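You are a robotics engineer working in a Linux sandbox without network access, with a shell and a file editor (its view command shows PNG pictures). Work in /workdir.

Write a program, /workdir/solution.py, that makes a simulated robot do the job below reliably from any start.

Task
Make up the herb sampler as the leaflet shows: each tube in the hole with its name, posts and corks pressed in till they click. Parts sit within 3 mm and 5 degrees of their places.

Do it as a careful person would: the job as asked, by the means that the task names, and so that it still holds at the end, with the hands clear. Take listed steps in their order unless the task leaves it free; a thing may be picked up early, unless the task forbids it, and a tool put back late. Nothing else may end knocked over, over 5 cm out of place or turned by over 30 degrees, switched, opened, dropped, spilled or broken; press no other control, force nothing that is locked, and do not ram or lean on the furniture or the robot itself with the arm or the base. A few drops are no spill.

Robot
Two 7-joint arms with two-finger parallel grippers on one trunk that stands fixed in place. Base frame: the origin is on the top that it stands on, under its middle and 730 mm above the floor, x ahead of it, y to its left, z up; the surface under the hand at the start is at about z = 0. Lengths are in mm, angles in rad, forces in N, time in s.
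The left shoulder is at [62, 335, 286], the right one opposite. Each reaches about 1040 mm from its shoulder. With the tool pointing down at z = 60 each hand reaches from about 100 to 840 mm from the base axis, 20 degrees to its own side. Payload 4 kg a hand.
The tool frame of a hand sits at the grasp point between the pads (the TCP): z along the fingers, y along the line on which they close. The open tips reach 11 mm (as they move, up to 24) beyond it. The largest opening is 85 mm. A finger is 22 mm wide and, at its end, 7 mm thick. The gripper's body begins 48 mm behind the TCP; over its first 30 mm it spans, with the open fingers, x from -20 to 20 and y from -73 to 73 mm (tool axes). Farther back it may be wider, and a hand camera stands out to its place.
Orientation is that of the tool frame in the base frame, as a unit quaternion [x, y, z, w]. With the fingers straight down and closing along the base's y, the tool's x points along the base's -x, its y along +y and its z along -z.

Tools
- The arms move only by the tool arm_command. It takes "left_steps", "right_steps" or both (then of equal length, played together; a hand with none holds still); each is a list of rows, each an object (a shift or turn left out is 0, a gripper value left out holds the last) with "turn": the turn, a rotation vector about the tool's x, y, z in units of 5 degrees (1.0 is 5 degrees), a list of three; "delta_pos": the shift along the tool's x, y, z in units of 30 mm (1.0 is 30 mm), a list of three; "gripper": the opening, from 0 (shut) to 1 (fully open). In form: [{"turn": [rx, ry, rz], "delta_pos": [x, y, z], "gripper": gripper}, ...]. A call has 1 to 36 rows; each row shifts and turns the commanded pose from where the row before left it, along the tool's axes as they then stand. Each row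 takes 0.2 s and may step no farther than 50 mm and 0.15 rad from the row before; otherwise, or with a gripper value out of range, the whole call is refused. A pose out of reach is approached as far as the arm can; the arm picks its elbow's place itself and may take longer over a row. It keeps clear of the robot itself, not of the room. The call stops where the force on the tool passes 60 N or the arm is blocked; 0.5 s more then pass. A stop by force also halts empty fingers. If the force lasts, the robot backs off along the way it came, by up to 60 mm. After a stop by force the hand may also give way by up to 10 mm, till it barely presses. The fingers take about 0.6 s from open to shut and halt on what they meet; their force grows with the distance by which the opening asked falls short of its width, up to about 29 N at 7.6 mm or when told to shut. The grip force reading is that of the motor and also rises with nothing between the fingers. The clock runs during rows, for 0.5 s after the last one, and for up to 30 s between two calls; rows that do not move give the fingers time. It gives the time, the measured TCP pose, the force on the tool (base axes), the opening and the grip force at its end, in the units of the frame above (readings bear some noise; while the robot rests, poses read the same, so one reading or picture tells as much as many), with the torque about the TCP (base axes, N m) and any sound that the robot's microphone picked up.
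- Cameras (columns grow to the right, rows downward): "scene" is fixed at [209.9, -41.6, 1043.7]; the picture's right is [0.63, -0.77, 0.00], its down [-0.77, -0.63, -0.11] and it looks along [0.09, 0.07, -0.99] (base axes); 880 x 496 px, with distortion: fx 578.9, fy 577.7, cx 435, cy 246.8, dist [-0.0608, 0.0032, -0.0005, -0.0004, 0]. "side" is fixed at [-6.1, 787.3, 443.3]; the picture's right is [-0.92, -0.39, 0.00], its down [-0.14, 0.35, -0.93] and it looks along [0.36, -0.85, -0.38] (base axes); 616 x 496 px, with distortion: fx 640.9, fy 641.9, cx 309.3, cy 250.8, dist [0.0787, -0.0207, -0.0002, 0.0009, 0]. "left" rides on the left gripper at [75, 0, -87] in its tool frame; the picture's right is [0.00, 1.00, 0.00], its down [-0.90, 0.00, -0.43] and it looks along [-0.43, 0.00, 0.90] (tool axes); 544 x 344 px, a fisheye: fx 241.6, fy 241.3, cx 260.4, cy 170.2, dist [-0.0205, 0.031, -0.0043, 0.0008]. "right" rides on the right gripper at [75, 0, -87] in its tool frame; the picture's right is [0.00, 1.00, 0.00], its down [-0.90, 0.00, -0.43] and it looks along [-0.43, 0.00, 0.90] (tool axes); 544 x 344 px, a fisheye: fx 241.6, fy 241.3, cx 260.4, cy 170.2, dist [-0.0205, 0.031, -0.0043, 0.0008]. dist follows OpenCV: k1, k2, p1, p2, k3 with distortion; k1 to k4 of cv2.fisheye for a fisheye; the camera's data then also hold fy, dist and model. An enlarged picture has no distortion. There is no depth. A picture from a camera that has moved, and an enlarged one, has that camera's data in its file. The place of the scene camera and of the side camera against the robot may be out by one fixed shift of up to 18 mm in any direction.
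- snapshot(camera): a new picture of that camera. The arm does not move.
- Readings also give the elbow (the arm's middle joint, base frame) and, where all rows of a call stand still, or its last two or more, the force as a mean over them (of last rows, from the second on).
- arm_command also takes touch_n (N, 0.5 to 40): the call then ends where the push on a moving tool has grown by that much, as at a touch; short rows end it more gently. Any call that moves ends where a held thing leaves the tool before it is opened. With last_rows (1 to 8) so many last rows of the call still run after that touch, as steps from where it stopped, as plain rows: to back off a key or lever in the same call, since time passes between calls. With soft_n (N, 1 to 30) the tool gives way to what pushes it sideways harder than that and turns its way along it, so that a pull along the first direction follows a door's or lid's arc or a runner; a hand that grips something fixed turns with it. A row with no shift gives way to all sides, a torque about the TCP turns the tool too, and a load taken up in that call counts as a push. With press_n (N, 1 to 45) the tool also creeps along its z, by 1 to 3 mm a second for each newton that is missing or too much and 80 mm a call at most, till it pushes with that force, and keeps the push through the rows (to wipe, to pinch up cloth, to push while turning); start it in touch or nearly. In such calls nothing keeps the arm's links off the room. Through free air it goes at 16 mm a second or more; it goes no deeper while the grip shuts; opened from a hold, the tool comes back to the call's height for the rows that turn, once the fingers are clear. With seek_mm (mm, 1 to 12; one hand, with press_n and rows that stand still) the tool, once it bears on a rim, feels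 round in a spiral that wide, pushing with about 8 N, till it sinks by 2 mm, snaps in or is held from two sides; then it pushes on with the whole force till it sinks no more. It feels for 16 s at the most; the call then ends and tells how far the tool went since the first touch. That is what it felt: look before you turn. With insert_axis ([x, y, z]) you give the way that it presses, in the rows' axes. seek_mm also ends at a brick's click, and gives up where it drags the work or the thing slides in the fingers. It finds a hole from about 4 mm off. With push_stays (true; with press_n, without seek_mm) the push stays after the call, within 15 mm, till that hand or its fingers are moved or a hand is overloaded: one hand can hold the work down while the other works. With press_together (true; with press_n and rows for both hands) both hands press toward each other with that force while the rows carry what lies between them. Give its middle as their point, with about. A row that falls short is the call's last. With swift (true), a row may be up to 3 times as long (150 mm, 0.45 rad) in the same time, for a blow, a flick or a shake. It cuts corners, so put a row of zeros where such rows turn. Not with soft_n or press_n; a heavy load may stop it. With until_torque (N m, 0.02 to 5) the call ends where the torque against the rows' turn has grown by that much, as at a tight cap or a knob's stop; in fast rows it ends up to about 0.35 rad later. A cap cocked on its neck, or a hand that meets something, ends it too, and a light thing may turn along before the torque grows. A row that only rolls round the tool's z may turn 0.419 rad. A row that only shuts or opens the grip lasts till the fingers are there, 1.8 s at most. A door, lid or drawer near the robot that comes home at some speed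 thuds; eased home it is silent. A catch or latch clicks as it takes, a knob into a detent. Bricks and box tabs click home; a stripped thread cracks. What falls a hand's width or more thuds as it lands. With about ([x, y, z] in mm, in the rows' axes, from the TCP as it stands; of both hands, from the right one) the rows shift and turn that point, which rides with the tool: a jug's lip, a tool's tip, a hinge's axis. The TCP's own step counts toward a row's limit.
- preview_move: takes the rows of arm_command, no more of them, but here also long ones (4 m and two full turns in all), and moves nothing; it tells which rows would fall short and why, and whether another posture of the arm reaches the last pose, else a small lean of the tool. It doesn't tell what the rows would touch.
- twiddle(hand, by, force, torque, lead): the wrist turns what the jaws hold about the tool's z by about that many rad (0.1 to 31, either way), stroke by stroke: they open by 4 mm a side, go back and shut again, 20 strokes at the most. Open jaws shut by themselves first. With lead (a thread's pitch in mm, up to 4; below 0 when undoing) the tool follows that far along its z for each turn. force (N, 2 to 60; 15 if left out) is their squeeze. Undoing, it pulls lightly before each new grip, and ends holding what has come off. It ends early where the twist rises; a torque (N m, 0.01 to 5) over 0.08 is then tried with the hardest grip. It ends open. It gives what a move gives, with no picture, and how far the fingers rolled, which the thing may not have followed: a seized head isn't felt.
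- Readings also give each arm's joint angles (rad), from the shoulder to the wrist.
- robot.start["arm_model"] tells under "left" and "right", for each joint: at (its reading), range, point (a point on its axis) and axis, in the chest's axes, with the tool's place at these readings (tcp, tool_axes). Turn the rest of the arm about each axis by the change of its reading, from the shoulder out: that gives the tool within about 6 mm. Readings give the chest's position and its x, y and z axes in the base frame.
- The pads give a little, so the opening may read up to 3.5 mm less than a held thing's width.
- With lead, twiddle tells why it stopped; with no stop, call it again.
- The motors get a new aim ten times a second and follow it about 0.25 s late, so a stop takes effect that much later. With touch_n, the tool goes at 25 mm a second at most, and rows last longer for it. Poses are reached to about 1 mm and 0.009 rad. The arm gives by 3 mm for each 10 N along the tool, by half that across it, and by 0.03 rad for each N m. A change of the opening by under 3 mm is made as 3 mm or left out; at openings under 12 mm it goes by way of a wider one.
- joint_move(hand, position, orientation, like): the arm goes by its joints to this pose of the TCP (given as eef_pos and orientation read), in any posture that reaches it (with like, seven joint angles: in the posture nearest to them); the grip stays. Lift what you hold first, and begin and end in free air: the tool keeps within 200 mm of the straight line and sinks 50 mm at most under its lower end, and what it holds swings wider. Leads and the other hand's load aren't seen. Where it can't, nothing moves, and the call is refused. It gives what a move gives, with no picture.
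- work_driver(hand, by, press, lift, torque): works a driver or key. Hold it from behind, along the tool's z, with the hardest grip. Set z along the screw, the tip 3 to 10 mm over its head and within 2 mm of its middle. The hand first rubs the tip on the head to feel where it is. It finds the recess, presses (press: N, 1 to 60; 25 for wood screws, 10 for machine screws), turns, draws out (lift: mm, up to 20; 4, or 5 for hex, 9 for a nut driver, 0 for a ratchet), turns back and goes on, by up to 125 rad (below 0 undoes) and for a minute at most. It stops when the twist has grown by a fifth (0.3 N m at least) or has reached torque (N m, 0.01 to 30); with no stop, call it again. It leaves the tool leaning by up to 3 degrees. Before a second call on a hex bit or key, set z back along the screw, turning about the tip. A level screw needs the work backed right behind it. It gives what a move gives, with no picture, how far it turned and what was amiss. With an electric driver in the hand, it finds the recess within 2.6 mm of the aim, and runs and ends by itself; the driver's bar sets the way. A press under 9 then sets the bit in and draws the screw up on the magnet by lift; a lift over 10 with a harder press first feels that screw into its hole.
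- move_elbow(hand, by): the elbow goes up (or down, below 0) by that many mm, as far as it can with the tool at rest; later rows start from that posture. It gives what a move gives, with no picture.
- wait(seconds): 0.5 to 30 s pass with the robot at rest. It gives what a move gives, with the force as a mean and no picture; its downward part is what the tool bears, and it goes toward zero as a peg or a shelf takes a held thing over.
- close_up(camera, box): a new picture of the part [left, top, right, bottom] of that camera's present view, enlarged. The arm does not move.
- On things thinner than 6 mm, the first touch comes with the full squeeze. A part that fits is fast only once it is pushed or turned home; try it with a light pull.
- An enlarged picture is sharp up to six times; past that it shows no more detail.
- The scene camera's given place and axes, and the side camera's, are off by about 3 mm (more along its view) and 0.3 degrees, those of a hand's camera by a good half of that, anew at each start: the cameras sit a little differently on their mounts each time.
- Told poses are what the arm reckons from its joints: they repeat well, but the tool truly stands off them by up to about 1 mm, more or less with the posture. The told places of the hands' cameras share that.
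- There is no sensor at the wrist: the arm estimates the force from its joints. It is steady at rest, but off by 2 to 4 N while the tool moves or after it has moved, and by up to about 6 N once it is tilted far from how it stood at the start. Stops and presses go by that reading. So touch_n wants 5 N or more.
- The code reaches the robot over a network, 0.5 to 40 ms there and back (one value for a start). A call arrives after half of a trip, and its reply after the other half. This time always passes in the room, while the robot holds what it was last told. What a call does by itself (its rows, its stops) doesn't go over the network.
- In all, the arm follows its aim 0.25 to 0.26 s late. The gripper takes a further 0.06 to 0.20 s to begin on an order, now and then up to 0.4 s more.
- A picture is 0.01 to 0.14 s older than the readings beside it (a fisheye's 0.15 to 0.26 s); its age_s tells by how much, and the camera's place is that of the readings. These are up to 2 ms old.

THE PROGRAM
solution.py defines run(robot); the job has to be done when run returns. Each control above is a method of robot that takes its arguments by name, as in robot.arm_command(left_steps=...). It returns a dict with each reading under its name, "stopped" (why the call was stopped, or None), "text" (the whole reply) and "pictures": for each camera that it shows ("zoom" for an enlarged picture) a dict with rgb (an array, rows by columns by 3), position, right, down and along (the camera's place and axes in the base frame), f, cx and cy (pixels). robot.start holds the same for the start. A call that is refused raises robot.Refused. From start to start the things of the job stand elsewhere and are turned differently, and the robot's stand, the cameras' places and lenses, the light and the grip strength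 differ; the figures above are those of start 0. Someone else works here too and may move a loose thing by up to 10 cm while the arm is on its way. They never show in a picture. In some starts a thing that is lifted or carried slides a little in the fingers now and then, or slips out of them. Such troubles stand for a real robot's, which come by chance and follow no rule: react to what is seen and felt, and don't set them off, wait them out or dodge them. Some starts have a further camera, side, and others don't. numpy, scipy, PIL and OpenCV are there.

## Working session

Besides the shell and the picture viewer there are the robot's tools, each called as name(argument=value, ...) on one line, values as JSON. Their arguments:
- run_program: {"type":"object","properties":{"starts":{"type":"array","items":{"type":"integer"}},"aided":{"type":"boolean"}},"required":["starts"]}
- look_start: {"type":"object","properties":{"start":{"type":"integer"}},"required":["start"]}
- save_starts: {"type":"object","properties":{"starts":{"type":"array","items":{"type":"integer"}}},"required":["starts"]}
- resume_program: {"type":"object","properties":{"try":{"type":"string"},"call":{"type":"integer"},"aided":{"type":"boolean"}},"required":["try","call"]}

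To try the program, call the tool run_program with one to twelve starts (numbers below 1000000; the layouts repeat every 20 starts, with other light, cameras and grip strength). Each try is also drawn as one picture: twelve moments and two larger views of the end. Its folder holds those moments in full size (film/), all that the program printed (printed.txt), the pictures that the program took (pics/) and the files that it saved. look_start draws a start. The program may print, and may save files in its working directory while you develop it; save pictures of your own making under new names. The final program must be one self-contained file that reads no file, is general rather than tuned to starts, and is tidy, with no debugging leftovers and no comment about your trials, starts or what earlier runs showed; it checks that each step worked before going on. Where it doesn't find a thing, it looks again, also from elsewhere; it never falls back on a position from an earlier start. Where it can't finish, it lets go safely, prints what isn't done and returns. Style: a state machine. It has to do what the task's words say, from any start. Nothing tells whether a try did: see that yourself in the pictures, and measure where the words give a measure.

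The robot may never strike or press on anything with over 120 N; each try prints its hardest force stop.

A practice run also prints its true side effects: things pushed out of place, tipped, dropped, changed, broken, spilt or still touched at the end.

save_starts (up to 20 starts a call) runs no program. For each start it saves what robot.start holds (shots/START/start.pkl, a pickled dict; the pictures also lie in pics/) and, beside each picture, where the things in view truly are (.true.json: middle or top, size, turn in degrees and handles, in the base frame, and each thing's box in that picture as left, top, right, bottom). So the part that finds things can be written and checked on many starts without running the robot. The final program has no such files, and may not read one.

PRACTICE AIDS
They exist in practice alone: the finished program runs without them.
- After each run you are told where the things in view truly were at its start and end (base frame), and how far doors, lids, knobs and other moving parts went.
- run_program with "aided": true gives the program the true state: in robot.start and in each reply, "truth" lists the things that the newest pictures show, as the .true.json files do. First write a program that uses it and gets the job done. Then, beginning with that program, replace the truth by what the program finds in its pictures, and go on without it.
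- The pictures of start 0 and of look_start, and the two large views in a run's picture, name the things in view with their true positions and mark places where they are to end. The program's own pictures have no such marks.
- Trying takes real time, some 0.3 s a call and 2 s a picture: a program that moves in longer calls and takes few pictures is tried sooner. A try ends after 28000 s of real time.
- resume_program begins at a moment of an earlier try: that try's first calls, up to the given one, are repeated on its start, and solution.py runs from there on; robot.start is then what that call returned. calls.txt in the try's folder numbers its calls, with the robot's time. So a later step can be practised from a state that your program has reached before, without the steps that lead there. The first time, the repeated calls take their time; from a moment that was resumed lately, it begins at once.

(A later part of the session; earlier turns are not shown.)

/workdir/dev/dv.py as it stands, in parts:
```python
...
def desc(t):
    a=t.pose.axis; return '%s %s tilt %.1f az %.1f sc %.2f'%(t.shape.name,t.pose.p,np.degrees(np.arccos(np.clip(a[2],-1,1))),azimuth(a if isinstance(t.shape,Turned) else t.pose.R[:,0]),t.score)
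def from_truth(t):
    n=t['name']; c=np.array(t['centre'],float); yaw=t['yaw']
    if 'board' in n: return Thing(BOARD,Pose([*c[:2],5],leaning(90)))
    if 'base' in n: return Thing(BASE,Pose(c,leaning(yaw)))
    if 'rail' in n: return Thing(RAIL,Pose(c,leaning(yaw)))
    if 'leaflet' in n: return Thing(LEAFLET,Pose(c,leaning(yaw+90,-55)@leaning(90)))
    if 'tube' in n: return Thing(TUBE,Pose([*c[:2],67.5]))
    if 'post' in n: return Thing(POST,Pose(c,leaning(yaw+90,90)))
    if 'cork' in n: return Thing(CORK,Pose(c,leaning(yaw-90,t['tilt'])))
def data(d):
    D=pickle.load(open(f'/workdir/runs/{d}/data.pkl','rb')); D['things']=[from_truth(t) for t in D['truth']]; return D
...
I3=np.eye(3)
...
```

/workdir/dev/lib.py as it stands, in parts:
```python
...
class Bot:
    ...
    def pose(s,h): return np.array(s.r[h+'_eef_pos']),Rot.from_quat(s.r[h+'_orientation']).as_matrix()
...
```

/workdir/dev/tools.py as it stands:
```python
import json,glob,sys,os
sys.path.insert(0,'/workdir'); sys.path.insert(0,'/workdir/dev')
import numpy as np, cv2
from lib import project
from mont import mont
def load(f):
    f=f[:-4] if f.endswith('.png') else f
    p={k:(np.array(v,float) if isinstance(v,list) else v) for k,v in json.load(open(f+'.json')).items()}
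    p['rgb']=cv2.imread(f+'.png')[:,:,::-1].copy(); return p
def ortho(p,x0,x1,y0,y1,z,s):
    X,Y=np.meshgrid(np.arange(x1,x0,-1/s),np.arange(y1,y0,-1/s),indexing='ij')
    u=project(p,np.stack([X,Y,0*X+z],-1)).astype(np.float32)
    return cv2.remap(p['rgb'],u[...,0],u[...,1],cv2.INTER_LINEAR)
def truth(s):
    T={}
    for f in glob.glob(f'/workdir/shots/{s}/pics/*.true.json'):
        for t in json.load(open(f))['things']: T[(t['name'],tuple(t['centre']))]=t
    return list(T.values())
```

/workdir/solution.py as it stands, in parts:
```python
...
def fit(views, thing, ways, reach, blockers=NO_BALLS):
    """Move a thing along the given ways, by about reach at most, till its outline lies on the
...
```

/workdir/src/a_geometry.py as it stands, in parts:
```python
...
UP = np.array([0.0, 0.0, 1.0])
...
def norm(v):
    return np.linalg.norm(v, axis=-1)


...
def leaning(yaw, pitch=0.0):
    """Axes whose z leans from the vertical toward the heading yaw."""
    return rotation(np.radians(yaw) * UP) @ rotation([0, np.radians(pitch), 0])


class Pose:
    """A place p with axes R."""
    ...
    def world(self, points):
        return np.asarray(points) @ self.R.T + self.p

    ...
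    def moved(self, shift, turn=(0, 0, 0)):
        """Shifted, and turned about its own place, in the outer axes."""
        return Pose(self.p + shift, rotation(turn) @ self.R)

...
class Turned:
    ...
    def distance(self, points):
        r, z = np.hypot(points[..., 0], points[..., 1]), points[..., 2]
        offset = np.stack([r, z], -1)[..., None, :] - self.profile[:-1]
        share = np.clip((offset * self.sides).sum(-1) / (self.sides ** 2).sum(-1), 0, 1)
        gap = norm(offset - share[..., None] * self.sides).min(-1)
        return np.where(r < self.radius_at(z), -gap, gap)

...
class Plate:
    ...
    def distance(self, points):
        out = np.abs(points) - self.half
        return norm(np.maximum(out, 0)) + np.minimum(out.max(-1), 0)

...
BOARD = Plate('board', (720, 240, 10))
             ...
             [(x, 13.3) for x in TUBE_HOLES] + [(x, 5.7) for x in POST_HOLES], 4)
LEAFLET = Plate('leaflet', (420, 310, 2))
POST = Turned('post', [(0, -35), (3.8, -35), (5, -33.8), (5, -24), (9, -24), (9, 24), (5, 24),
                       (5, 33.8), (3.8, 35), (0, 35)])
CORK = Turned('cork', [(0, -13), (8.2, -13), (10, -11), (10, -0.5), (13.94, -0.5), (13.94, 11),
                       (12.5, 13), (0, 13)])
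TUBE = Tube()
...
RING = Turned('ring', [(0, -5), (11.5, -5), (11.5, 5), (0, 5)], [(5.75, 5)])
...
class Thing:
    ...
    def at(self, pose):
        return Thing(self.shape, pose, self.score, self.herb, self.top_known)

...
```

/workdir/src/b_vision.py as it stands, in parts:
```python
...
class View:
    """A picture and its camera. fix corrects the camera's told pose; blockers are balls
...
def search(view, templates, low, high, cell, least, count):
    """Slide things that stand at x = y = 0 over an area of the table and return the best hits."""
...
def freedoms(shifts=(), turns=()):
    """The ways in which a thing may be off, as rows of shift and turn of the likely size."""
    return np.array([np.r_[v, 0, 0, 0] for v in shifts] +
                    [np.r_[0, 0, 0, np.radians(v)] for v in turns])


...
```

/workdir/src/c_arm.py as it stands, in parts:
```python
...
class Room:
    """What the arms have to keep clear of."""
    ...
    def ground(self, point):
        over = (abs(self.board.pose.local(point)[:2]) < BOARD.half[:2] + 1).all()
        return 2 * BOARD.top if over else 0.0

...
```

View /workdir/pics/a.png

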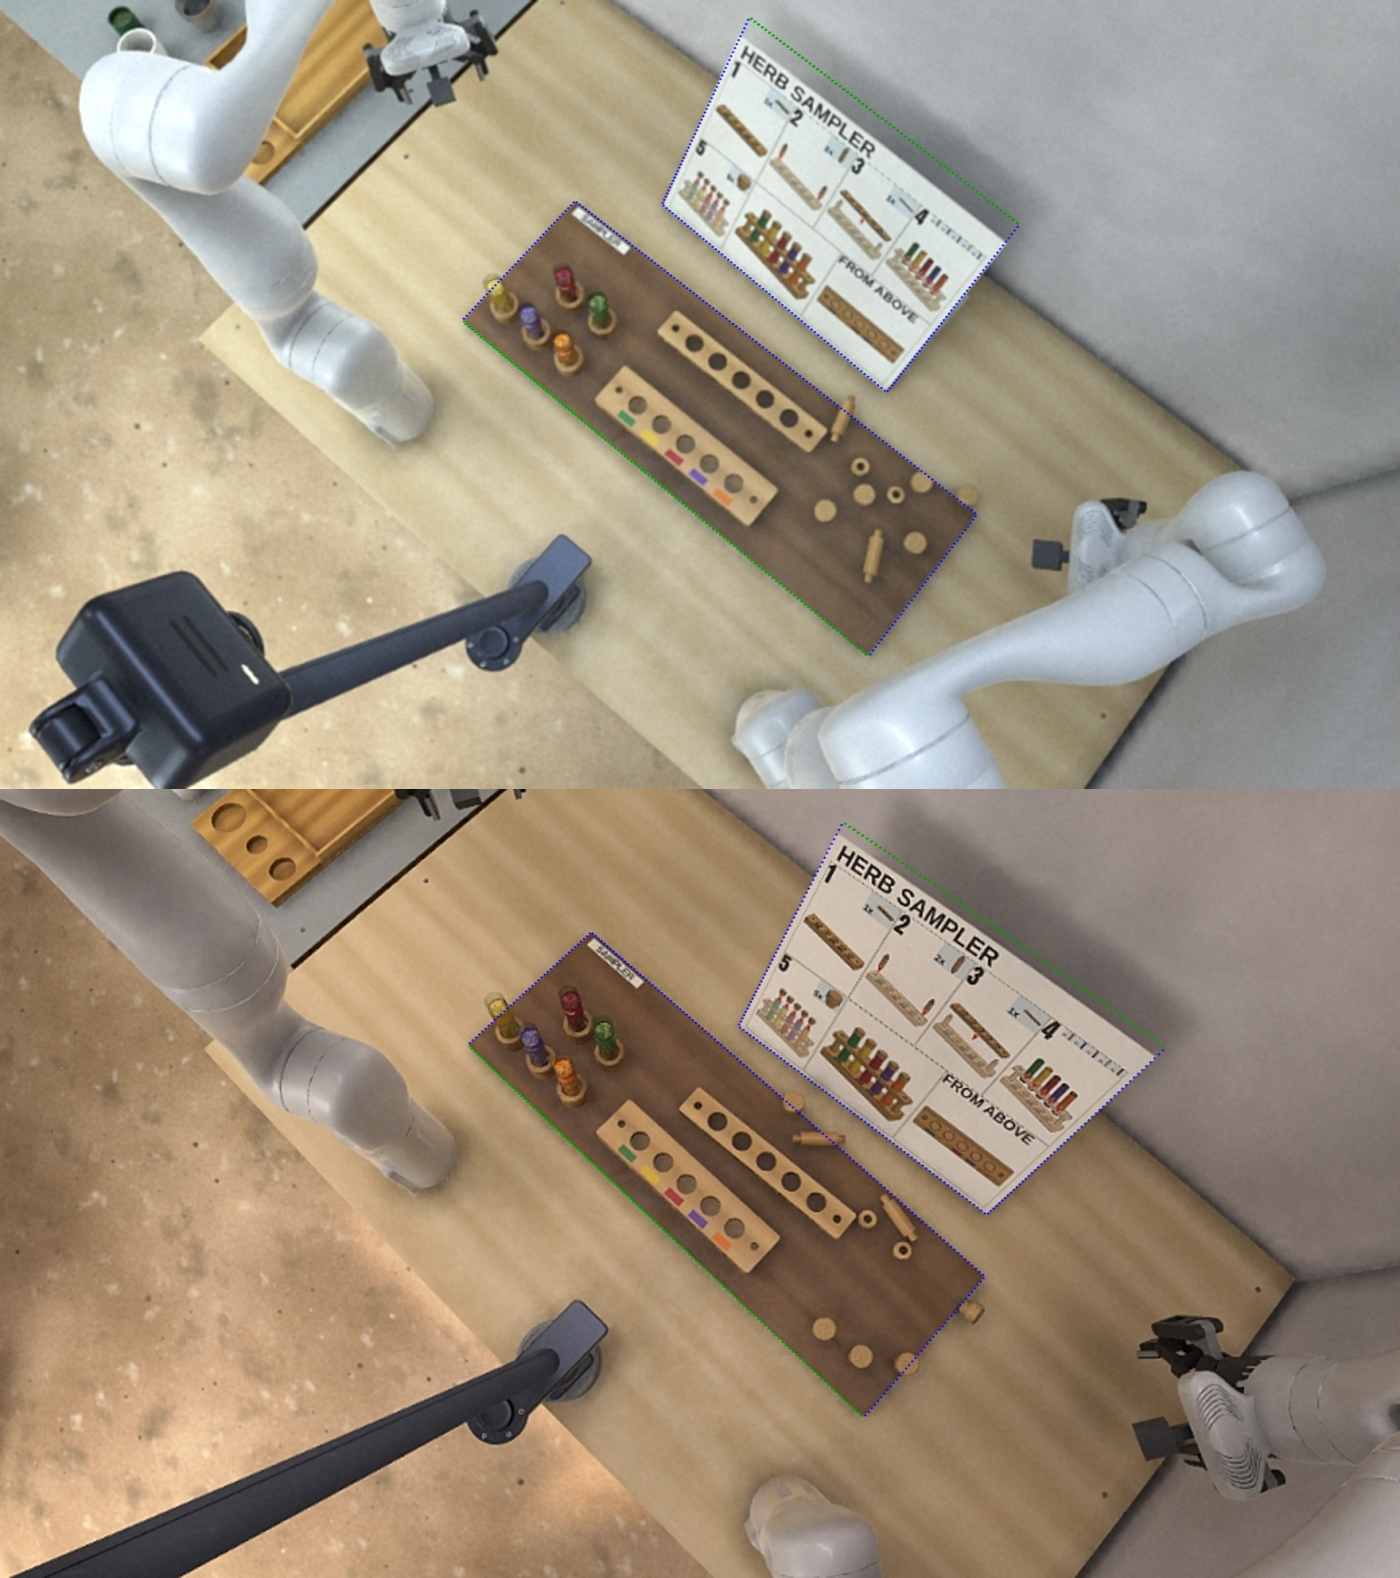

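```bash
cd /workdir; sed -i "s/Plate('leaflet', (420, 310, 2))/Plate('leaflet', (420, 300, 2))/" src/a_geometry.py
sed -i "s/Pose(c,leaning(yaw+90,-55)@leaning(90))/Pose(c-26*heading(yaw+90),leaning(yaw+90,-62)@leaning(90))/" dev/dv.py dev/collect.py
cat > dev/t7.py <<'E'
from dv import *
def resting(shape,pitch,yaws,ground=10):
    out=[]
    for y in yaws:
        R=leaning(y,pitch); a=np.radians(pitch)
        h=(shape.profile[:,0]*abs(np.sin(a))-shape.profile[:,1]*np.cos(a)).max()
        out.append(Thing(shape,Pose([0,0,ground+h],R)))
    return out
TP={'post':resting(POST,90,np.arange(0,180,7.5)),'cork':resting(CORK,0,[0])+resting(CORK,180,[0])+resting(CORK,90,range(0,360,15))+resting(CORK,68,range(0,360,15)),'ring':resting(RING,0,[0]),'tube':resting(TUBE,0,[0])}
for d in sys.argv[1:]:
    D=data(d); v=View(D['scene']); B=[t for t in D['things'] if t.shape is BOARD][0]
    b=fit([v],B,freedoms(I3*[8,8,15],[UP]),20); b=fit([v],b,freedoms(I3*[2,2,5],[UP]),4); fix=Pose(B.pose.p-b.pose.p)
    room=Room(); room.board=B; k=0; found=[]; t0=time.time()
    for x in (-300,0,300):
      for y in (-95,75):
        v=View(D['tiles'][k],fix); k+=1
        c=B.pose.world([(x-50+i*150,y-30+j*90,0) for i in(-1,1) for j in(-1,1)])[:,:2]
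        for name,T in TP.items():
            for h in search(v,T,c.min(0)-5,c.max(0)+5,1.2,.3,8):
                g=room.ground(h.pose.p)-10; ray=h.pose.p-v.pose.p
                h2=fit([v],h.at(h.pose.moved(ray*g/ray[2])),freedoms(1.5*I3[:2],[4*UP]),3); found.append((h2,h.score))
    print(d,time.time()-t0)
    for h,s0 in sorted(found,key=lambda f:-f[0].score)[:45]:
        t=min(D['things'],key=lambda t:t.distance(h.pose.p))
        print('  %-60s coarse %.2f near %s %.1f'%(desc(h),s0,t.shape.name,norm(t.pose.p-h.pose.p)),'<<' if t.shape is h.shape and norm(t.pose.p-h.pose.p)<5 else '')
E
cd dev; python3 t7.py 016_start7
```

```text
016_start7 8.873780727386475
  post [ 429.55 -188.92   19.  ] tilt 90.0 az 76.7 sc 0.75     coarse 0.84 near post 1.1 <<
  ring [ 400.09 -220.18   15.  ] tilt 0.0 az 0.0 sc 0.75       coarse 0.92 near board 269.6 
  cork [ 254.85 -211.58   23.  ] tilt 0.0 az 0.0 sc 0.74       coarse 0.93 near cork 1.0 <<
  ring [ 400.27 -160.25   15.  ] tilt 0.0 az 0.0 sc 0.73       coarse 0.92 near board 212.5 
  ring [ 400.08 -160.31   15.  ] tilt 0.0 az 0.0 sc 0.73       coarse 0.91 near board 212.5 
  cork [ 260.41 -265.92   23.  ] tilt 0.0 az 0.0 sc 0.68       coarse 0.94 near cork 0.4 <<
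  cork [271.33 263.66  23.  ] tilt 0.0 az 0.0 sc 0.64          coarse 0.85 near board 231.9 
  tube [260.3  357.87  67.5 ] tilt 0.0 az 0.0 sc 0.63          coarse 0.81 near tube 2.1 <<
  cork [ 403.49 -333.91   13.39] tilt 68.0 az -89.9 sc 0.63    coarse 0.80 near cork 0.6 <<
  cork [449.    13.44  23.  ] tilt 0.0 az 0.0 sc 0.63          coarse 0.81 near cork 0.6 <<
  cork [334.08 244.67  23.  ] tilt 0.0 az 0.0 sc 0.63          coarse 0.79 near tube 44.9 
  post [438.16 -42.95  19.  ] tilt 90.0 az 133.1 sc 0.60       coarse 0.78 near post 1.0 <<
  post [437.33 321.02  19.  ] tilt 90.0 az 90.0 sc 0.60        coarse 0.68 near board 301.1 
  cork [ 292.46 -313.12   23.  ] tilt 0.0 az 0.0 sc 0.60       coarse 0.86 near cork 1.0 <<
  post [437.3  347.47  19.  ] tilt 90.0 az 90.0 sc 0.60        coarse 0.69 near board 326.0 
  ring [274.14 -45.52  15.  ] tilt 0.0 az 0.0 sc 0.60          coarse 0.77 near base 85.8 
  cork [273.56 400.49  23.  ] tilt 180.0 az 0.0 sc 0.59        coarse 0.79 near board 365.3 
  tube [260.43 238.23  67.5 ] tilt 0.0 az 0.0 sc 0.58          coarse 0.84 near tube 1.8 <<
  post [437.32 356.12  19.  ] tilt 90.0 az 89.9 sc 0.58        coarse 0.69 near board 334.1 
  post [437.31 338.44  19.  ] tilt 90.0 az 89.9 sc 0.58        coarse 0.69 near board 317.5 
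  cork [269.74  -3.62  23.  ] tilt 0.0 az 0.0 sc 0.57          coarse 0.83 near base 43.7 
  cork [269.62 -45.26  23.  ] tilt 0.0 az 0.0 sc 0.57          coarse 0.84 near base 85.3 
  ring [370.66 -56.92  15.  ] tilt 0.0 az 0.0 sc 0.56          coarse 0.78 near rail 44.2 
  cork [269.76  38.14  23.  ] tilt 0.0 az 0.0 sc 0.56          coarse 0.83 near base 2.7 
  ring [274.35  40.19  15.  ] tilt 0.0 az 0.0 sc 0.56          coarse 0.77 near base 7.4 
  post [437.3  365.22  19.  ] tilt 90.0 az 90.0 sc 0.56        coarse 0.65 near board 342.7 
  ring [274.74 125.74  15.  ] tilt 0.0 az 0.0 sc 0.55          coarse 0.78 near base 86.1 
  ring [275.23 272.95  15.  ] tilt 0.0 az 0.0 sc 0.55          coarse 0.82 near board 239.5 
  cork [269.73  79.86  23.  ] tilt 0.0 az 0.0 sc 0.55          coarse 0.76 near base 39.9 
  ring [365.27  30.45  15.  ] tilt 0.0 az 0.0 sc 0.55          coarse 0.77 near rail 43.5 
  ring [370.74 -56.81  15.  ] tilt 0.0 az 0.0 sc 0.55          coarse 0.77 near rail 44.1 
  ring [367.37 -11.72  15.  ] tilt 0.0 az 0.0 sc 0.54          coarse 0.79 near rail 2.1 
  tube [330.03 298.07  67.5 ] tilt 0.0 az 0.0 sc 0.54          coarse 0.81 near tube 1.9 <<
  cork [269.73 121.64  23.  ] tilt 0.0 az 0.0 sc 0.54          coarse 0.75 near base 81.7 
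  cork [352.17 274.51  23.  ] tilt 0.0 az 0.0 sc 0.53          coarse 0.79 near board 236.2 
  cork [345.98 328.39  23.  ] tilt 0.0 az 0.0 sc 0.53          coarse 0.80 near board 289.4 
  ring [366.49  27.95  15.  ] tilt 0.0 az 0.0 sc 0.52          coarse 0.80 near rail 41.0 
  ring [363.37  72.12  15.  ] tilt 0.0 az 0.0 sc 0.52          coarse 0.77 near rail 85.2 
  ring [367.47 -11.59  15.  ] tilt 0.0 az 0.0 sc 0.52          coarse 0.77 near rail 2.3 
  cork [ 396.84 -219.09   23.  ] tilt 180.0 az 0.0 sc 0.52     coarse 0.74 near board 268.2 
  ring [363.29  72.24  15.  ] tilt 0.0 az 0.0 sc 0.51          coarse 0.77 near rail 85.3 
  cork [362.38 -15.46  23.  ] tilt 0.0 az 0.0 sc 0.51          coarse 0.74 near rail 8.3 
  cork [366.49 -97.84  23.  ] tilt 0.0 az 0.0 sc 0.51          coarse 0.76 near rail 85.1 
  ring [279.34 410.75   5.  ] tilt 0.0 az 0.0 sc 0.51          coarse 0.77 near board 374.2 
  ring [372.62 -98.91  15.  ] tilt 0.0 az 0.0 sc 0.51          coarse 0.75 near rail 86.2 
```

```bash
cd /workdir && ls -la . src dev runs | head -120 && cat src/a_geometry.py
```

```text
.:
total 84
drwxr-xr-x  8 agent agent  4096 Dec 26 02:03 .
drwxr-xr-x 22 root  root   4096 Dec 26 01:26 ..
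drwxr-xr-x  2 agent agent  4096 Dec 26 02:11 dev
-rw-r--r--  1 agent agent   634 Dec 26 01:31 mont.py
drwxr-xr-x  2 agent agent  4096 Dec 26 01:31 pics
drwxr-xr-x 20 agent agent  4096 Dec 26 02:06 runs
drwxr-xr-x 22 agent agent  4096 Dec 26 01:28 shots
-rw-r--r--  1 agent agent 42343 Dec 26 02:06 solution.py
drwxr-xr-x  2 agent agent  4096 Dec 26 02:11 src
drwxr-xr-x  3 agent agent  4096 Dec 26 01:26 start0
-rw-r--r--  1 agent agent   513 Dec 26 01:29 tab.py

dev:
total 76
drwxr-xr-x 2 agent agent 4096 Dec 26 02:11 .
drwxr-xr-x 8 agent agent 4096 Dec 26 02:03 ..
-rw-r--r-- 1 agent agent 2816 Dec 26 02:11 collect.py
-rw-r--r-- 1 agent agent 2695 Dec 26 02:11 dv.py
-rw-r--r-- 1 agent agent 1060 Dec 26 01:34 e1.py
-rw-r--r-- 1 agent agent 1136 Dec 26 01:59 e2.py
-rw-r--r-- 1 agent agent 3022 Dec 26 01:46 kin.py
-rwxr-xr-x 1 agent agent  305 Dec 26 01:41 last.sh
-rw-r--r-- 1 agent agent 3159 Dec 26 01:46 lib.py
-rw-r--r-- 1 agent agent 1720 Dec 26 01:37 meas.py
-rw-r--r-- 1 agent agent 1556 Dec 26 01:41 model.py
-rw-r--r-- 1 agent agent  990 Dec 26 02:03 t1.py
-rw-r--r-- 1 agent agent  605 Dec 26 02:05 t2.py
-rw-r--r-- 1 agent agent  605 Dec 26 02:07 t3.py
-rw-r--r-- 1 agent agent 1365 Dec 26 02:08 t4.py
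-rw-r--r-- 1 agent agent 1133 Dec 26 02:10 t5.py
-rw-r--r-- 1 agent agent 1130 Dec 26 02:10 t6.py
-rw-r--r-- 1 agent agent 1572 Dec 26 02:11 t7.py
-rw-r--r-- 1 agent agent  814 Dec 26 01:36 tools.py

runs:
total 80
drwxr-xr-x 20 agent agent 4096 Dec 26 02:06 .
drwxr-xr-x  8 agent agent 4096 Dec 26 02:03 ..
drwxr-xr-x  3 agent agent 4096 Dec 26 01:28 002_start1
drwxr-xr-x  4 agent agent 4096 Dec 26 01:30 003_start1
drwxr-xr-x  4 agent agent 4096 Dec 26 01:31 004_start1
drwxr-xr-x  4 agent agent 4096 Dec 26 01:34 005_start1
drwxr-xr-x  4 agent agent 4096 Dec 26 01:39 006_start1
drwxr-xr-x  4 agent agent 4096 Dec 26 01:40 007_start1
drwxr-xr-x  4 agent agent 4096 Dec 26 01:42 008_start1
drwxr-xr-x  4 agent agent 4096 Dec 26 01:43 009_start1
drwxr-xr-x  4 agent agent 4096 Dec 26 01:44 010_start1
drwxr-xr-x  4 agent agent 4096 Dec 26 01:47 011_start1
drwxr-xr-x  4 agent agent 4096 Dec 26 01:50 012_start1
drwxr-xr-x  4 agent agent 4096 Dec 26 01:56 013_start1
drwxr-xr-x  4 agent agent 4096 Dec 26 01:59 014_start16
drwxr-xr-x  4 agent agent 4096 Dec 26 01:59 014_start7
drwxr-xr-x  4 agent agent 4096 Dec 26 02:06 015_start1
drwxr-xr-x  4 agent agent 4096 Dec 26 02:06 015_start7
drwxr-xr-x  4 agent agent 4096 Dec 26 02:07 016_start1
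drwxr-xr-x  4 agent agent 4096 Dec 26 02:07 016_start7

src:
total 56
drwxr-xr-x 2 agent agent  4096 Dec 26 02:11 .
drwxr-xr-x 8 agent agent  4096 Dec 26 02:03 ..
-rw-r--r-- 1 agent agent 10435 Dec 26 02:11 a_geometry.py
-rw-r--r-- 1 agent agent 12694 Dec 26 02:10 b_vision.py
-rw-r--r-- 1 agent agent 17421 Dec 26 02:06 c_arm.py
"""Make up the herb sampler in the leaflet's order: posts, rail, tubes, corks.

The parts are found and measured by matching their outlines in enlarged pictures. A planner
picks the hand, the grasp and the way, and puts a part down to take it anew where one grasp
can't bring it into its place. The class Job at the end is the state machine.
Lengths are in mm; angles are in degrees unless they are joint angles or rotation vectors.
"""
import itertools
from dataclasses import dataclass

import cv2
import numpy as np
from scipy.optimize import least_squares, linear_sum_assignment
from scipy.spatial.transform import Rotation

UP = np.array([0.0, 0.0, 1.0])


class Trouble(Exception):
    """A step did not work."""


# ---------------------------------------------------------------- geometry

def norm(v):
    return np.linalg.norm(v, axis=-1)


def unit(v):
    v = np.asarray(v, float)
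    return v / np.maximum(norm(v), 1e-9)[..., None]


def rotation(vector):
    return cv2.Rodrigues(np.asarray(vector, float))[0]


def rotation_vector(R):
    return Rotation.from_matrix(R).as_rotvec()


def heading(yaw):
    return np.array([np.cos(np.radians(yaw)), np.sin(np.radians(yaw)), 0.0])


def azimuth(v):
    return np.degrees(np.arctan2(v[1], v[0]))


def wrap(angle):
    return (angle + 180) % 360 - 180


def leaning(yaw, pitch=0.0):
    """Axes whose z leans from the vertical toward the heading yaw."""
    return rotation(np.radians(yaw) * UP) @ rotation([0, np.radians(pitch), 0])


class Pose:
    """A place p with axes R."""

    def __init__(self, p=(0, 0, 0), R=np.eye(3)):
        self.p, self.R = np.array(p, float), R

    def __matmul__(self, other):
        return Pose(self.world(other.p), self.R @ other.R)

    def world(self, points):
        return np.asarray(points) @ self.R.T + self.p

    def local(self, points):
        return (points - self.p) @ self.R

    def inverse(self):
        return Pose(-self.p @ self.R, self.R.T)

    def moved(self, shift, turn=(0, 0, 0)):
        """Shifted, and turned about its own place, in the outer axes."""
        return Pose(self.p + shift, rotation(turn) @ self.R)

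    def apart(self, other):
        return norm(self.p - other.p), np.degrees(norm(rotation_vector(self.R.T @ other.R)))

    @property
    def axis(self):
        return self.R[:, 2]


# ---------------------------------------------------------------- shapes

def circle(centre, radius, step):
    """Points and tangents of a level circle."""
    angle = np.linspace(0, 2 * np.pi, 2 * max(5, round(np.pi * radius / step)), endpoint=False)
    out = np.c_[np.cos(angle), np.sin(angle), 0 * angle]
    return np.asarray(centre) + radius * out, np.c_[-out[:, 1], out[:, 0], out[:, 2]]


def line(a, b, step):
    a, b = np.asarray(a, float), np.asarray(b, float)
    count = max(1, round(norm(b - a) / step))
    return a + np.outer((np.arange(count) + 0.5) / count, b - a), np.tile(unit(b - a), (count, 1))


def edge_rows(points, tangents, weight):
    """Outline samples as rows of place, tangent and weight."""
    return np.c_[points, tangents, np.broadcast_to(weight, len(points))]


class Turned:
    """A solid of revolution: its profile of (radius, height) from bottom to top, and circles
    (radius, height) that show on its top."""

    def __init__(self, name, profile, marks=()):
        self.name, self.profile, self.marks = name, np.array(profile, float), marks
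        self.radius, self.top = self.profile.max(0)
        self.size = np.hypot(self.radius, self.top)
        self.sides = np.diff(self.profile, axis=0)
        self.normals = unit(self.sides[:, ::-1] * [1, -1])
        heights = np.linspace(-1, 1, 2 + int(self.top / 4)) * (self.top - 5)
        self.balls = np.c_[np.outer(heights, UP), self.radius_at(heights)]

    def radius_at(self, z):
        return np.interp(z, self.profile[:, 1], self.profile[:, 0], left=-1, right=-1)

    def distance(self, points):
        r, z = np.hypot(points[..., 0], points[..., 1]), points[..., 2]
        offset = np.stack([r, z], -1)[..., None, :] - self.profile[:-1]
        share = np.clip((offset * self.sides).sum(-1) / (self.sides ** 2).sum(-1), 0, 1)
        gap = norm(offset - share[..., None] * self.sides).min(-1)
        return np.where(r < self.radius_at(z), -gap, gap)

    def flanks(self, eye, low, high, step):
        """The two lines along which the eye grazes the side between two profile points."""
        nr, nz = unit([high[1] - low[1], low[0] - high[0]])
        cosine = (nr * low[0] + nz * (low[1] - eye[2])) / (nr * norm(eye[:2]) + 1e-9)
        for sign in (-1, 1) if abs(cosine) < 1 else ():
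            out = heading(azimuth(eye) + sign * np.degrees(np.arccos(cosine)))
            yield line(low[0] * out + low[1] * UP, high[0] * out + high[1] * UP, step)

    def outline(self, eye, step):
        rows = [edge_rows(*circle(z * UP, r, step), 0.7) for r, z in self.marks]
        for k, (r, z) in enumerate(self.profile[1:-1]):
            points, tangents = circle(z * UP, r, step)
            sight = unit(eye - points)
            sight = np.c_[(sight[:, :2] * points[:, :2]).sum(1) / r, sight[:, 2]]
            below, above = (sight @ self.normals[k:k + 2].T > 0).T
            crease = 0.5 * (1 - self.normals[k] @ self.normals[k + 1])
            rows.append(edge_rows(points, tangents, (below ^ above) + crease * (below & above)))
        for low, high in zip(self.profile, self.profile[1:]):
            if high[1] - low[1] > 2:
                rows += [edge_rows(*flank, 1) for flank in self.flanks(eye, low, high, step)]
        rows = np.vstack(rows)
        rows = rows[rows[:, 6] > 0]
        rays = rows[:, :3] + np.geomspace(0.7, 2 * self.size, 14)[:, None, None] * unit(
            eye - rows[:, :3])
        inside = np.hypot(rays[..., 0], rays[..., 1]) < self.radius_at(rays[..., 2]) - 0.1
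        return rows[~inside.any(0)]


class Tube(Turned):
    """A glass tube; what shows best is its coloured band and the herbs in it."""
    BAND, BAND_RADIUS, HERBS, HERB_RADIUS = (17.0, 37.0), 12.7, 37.3, 10.8

    def __init__(self):
        super().__init__('tube', [(0, -57.5), (12.5, -57.5), (12.5, 57.5), (0, 57.5)])

    def outline(self, eye, step):
        r, band, rows = self.radius, self.BAND_RADIUS, []
        for radius, z, weight, all_round in (
                (band, self.BAND[0], 1, False), (band, self.BAND[1], 1, False),
                (self.HERB_RADIUS, self.HERBS, 1, eye[2] > self.HERBS),
                (r, self.top, 0.4, True), (r, -self.top, 0.3, False)):
            points, tangents = circle(z * UP, radius, step)
            front = ((eye - points)[:, :2] * points[:, :2]).sum(1) > 0
            rows.append(edge_rows(points, tangents, weight)[front | all_round])
        levels = (-self.top, *self.BAND, self.top)
        for low, high, radius, weight in zip(levels, levels[1:], (r, band, r), (0.4, 1, 0.4)):
            rows += [edge_rows(*flank, weight)
                     for flank in self.flanks(eye, (radius, low), (radius, high), step)]
        return np.vstack(rows)

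    def colour_spots(self, eye):
        """Places on the band that face the eye."""
        return np.array([self.radius * heading(azimuth(eye) + turn) + z * UP
                         for turn in range(-50, 51, 10)
                         for z in np.linspace(self.BAND[0] + 3, self.BAND[1] - 3, 5)])


class Plate:
    """A flat box with round holes (x, radius) along its length."""

    def __init__(self, name, size, holes=(), corner=0.0):
        self.name, self.half, self.holes, self.corner = name, np.array(size) / 2, holes, corner
        self.radius, self.top, self.size = self.half[1], self.half[2], norm(self.half)
        ball = max(self.top, self.radius / 5)
        spread = [np.linspace(ball - h, h - ball, 1 + int(h / ball)) for h in self.half[:2]]
        self.balls = np.array([(x, y, 0, ball) for x, y in itertools.product(*spread)])

    def distance(self, points):
        out = np.abs(points) - self.half
        return norm(np.maximum(out, 0)) + np.minimum(out.max(-1), 0)

    def outline(self, eye, step):
        top = np.copysign(self.top, eye[2]) * UP
        rows = [edge_rows(*circle(top + [x, 0, 0], r, min(step, r / 2)), 1) for x, r in self.holes]
        for k, sign in itertools.product((0, 1), (-1, 1)):
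            middle = sign * self.half[k] * np.eye(3)[k]
            reach = (self.half[1 - k] - self.corner) * np.eye(3)[1 - k]
            points, tangents = line(middle - reach, middle + reach, 1.5 * step)
            shows = sign * eye[k] - self.half[k] > 0.1 * abs(eye[2])
            rows.append(edge_rows(points + top, tangents, 0.5 if shows else 1))
            if shows:
                rows.append(edge_rows(points - top, tangents, 0.5))
        return np.vstack(rows)


TUBE_HOLES = (-84.0, -42.0, 0.0, 42.0, 84.0)
POST_HOLES = (-118.0, 118.0)
BOARD = Plate('board', (720, 240, 10))
BASE = Plate('base', (270, 64, 22),
             [(x, 13.3) for x in TUBE_HOLES] + [(x, 5.2) for x in POST_HOLES], 4)
RAIL = Plate('rail', (270, 42, 12),
             [(x, 13.3) for x in TUBE_HOLES] + [(x, 5.7) for x in POST_HOLES], 4)
LEAFLET = Plate('leaflet', (420, 300, 2))
POST = Turned('post', [(0, -35), (3.8, -35), (5, -33.8), (5, -24), (9, -24), (9, 24), (5, 24),
                       (5, 33.8), (3.8, 35), (0, 35)])
CORK = Turned('cork', [(0, -13), (8.2, -13), (10, -11), (10, -0.5), (13.94, -0.5), (13.94, 11),
                       (12.5, 13), (0, 13)])
TUBE = Tube()
CUP = Turned('cup', [(0, -14), (19.5, -14), (19.5, 14), (0, 14)], [(13.5, 14)])
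RING = Turned('ring', [(0, -5), (11.5, -5), (11.5, 5), (0, 5)], [(5.75, 5)])


@dataclass(eq=False)
class Thing:
    shape: object
    pose: Pose
    score: float = 0.0          # how well its outline matched when last seen
    herb: int = None            # of a tube: the number of its hole
    top_known: bool = True      # of a post: whether its axis is known to point to its top

    def at(self, pose):
        return Thing(self.shape, pose, self.score, self.herb, self.top_known)

    def distance(self, points):
        return self.shape.distance(self.pose.local(points))

    def balls(self):
        return np.c_[self.pose.world(self.shape.balls[:, :3]), self.shape.balls[:, 3]]

    def outline(self, eye, step):
        rows = self.shape.outline(self.pose.local(eye), step)
        return self.pose.world(rows[:, :3]), rows[:, 3:6] @ self.pose.R.T, rows[:, 6]
```

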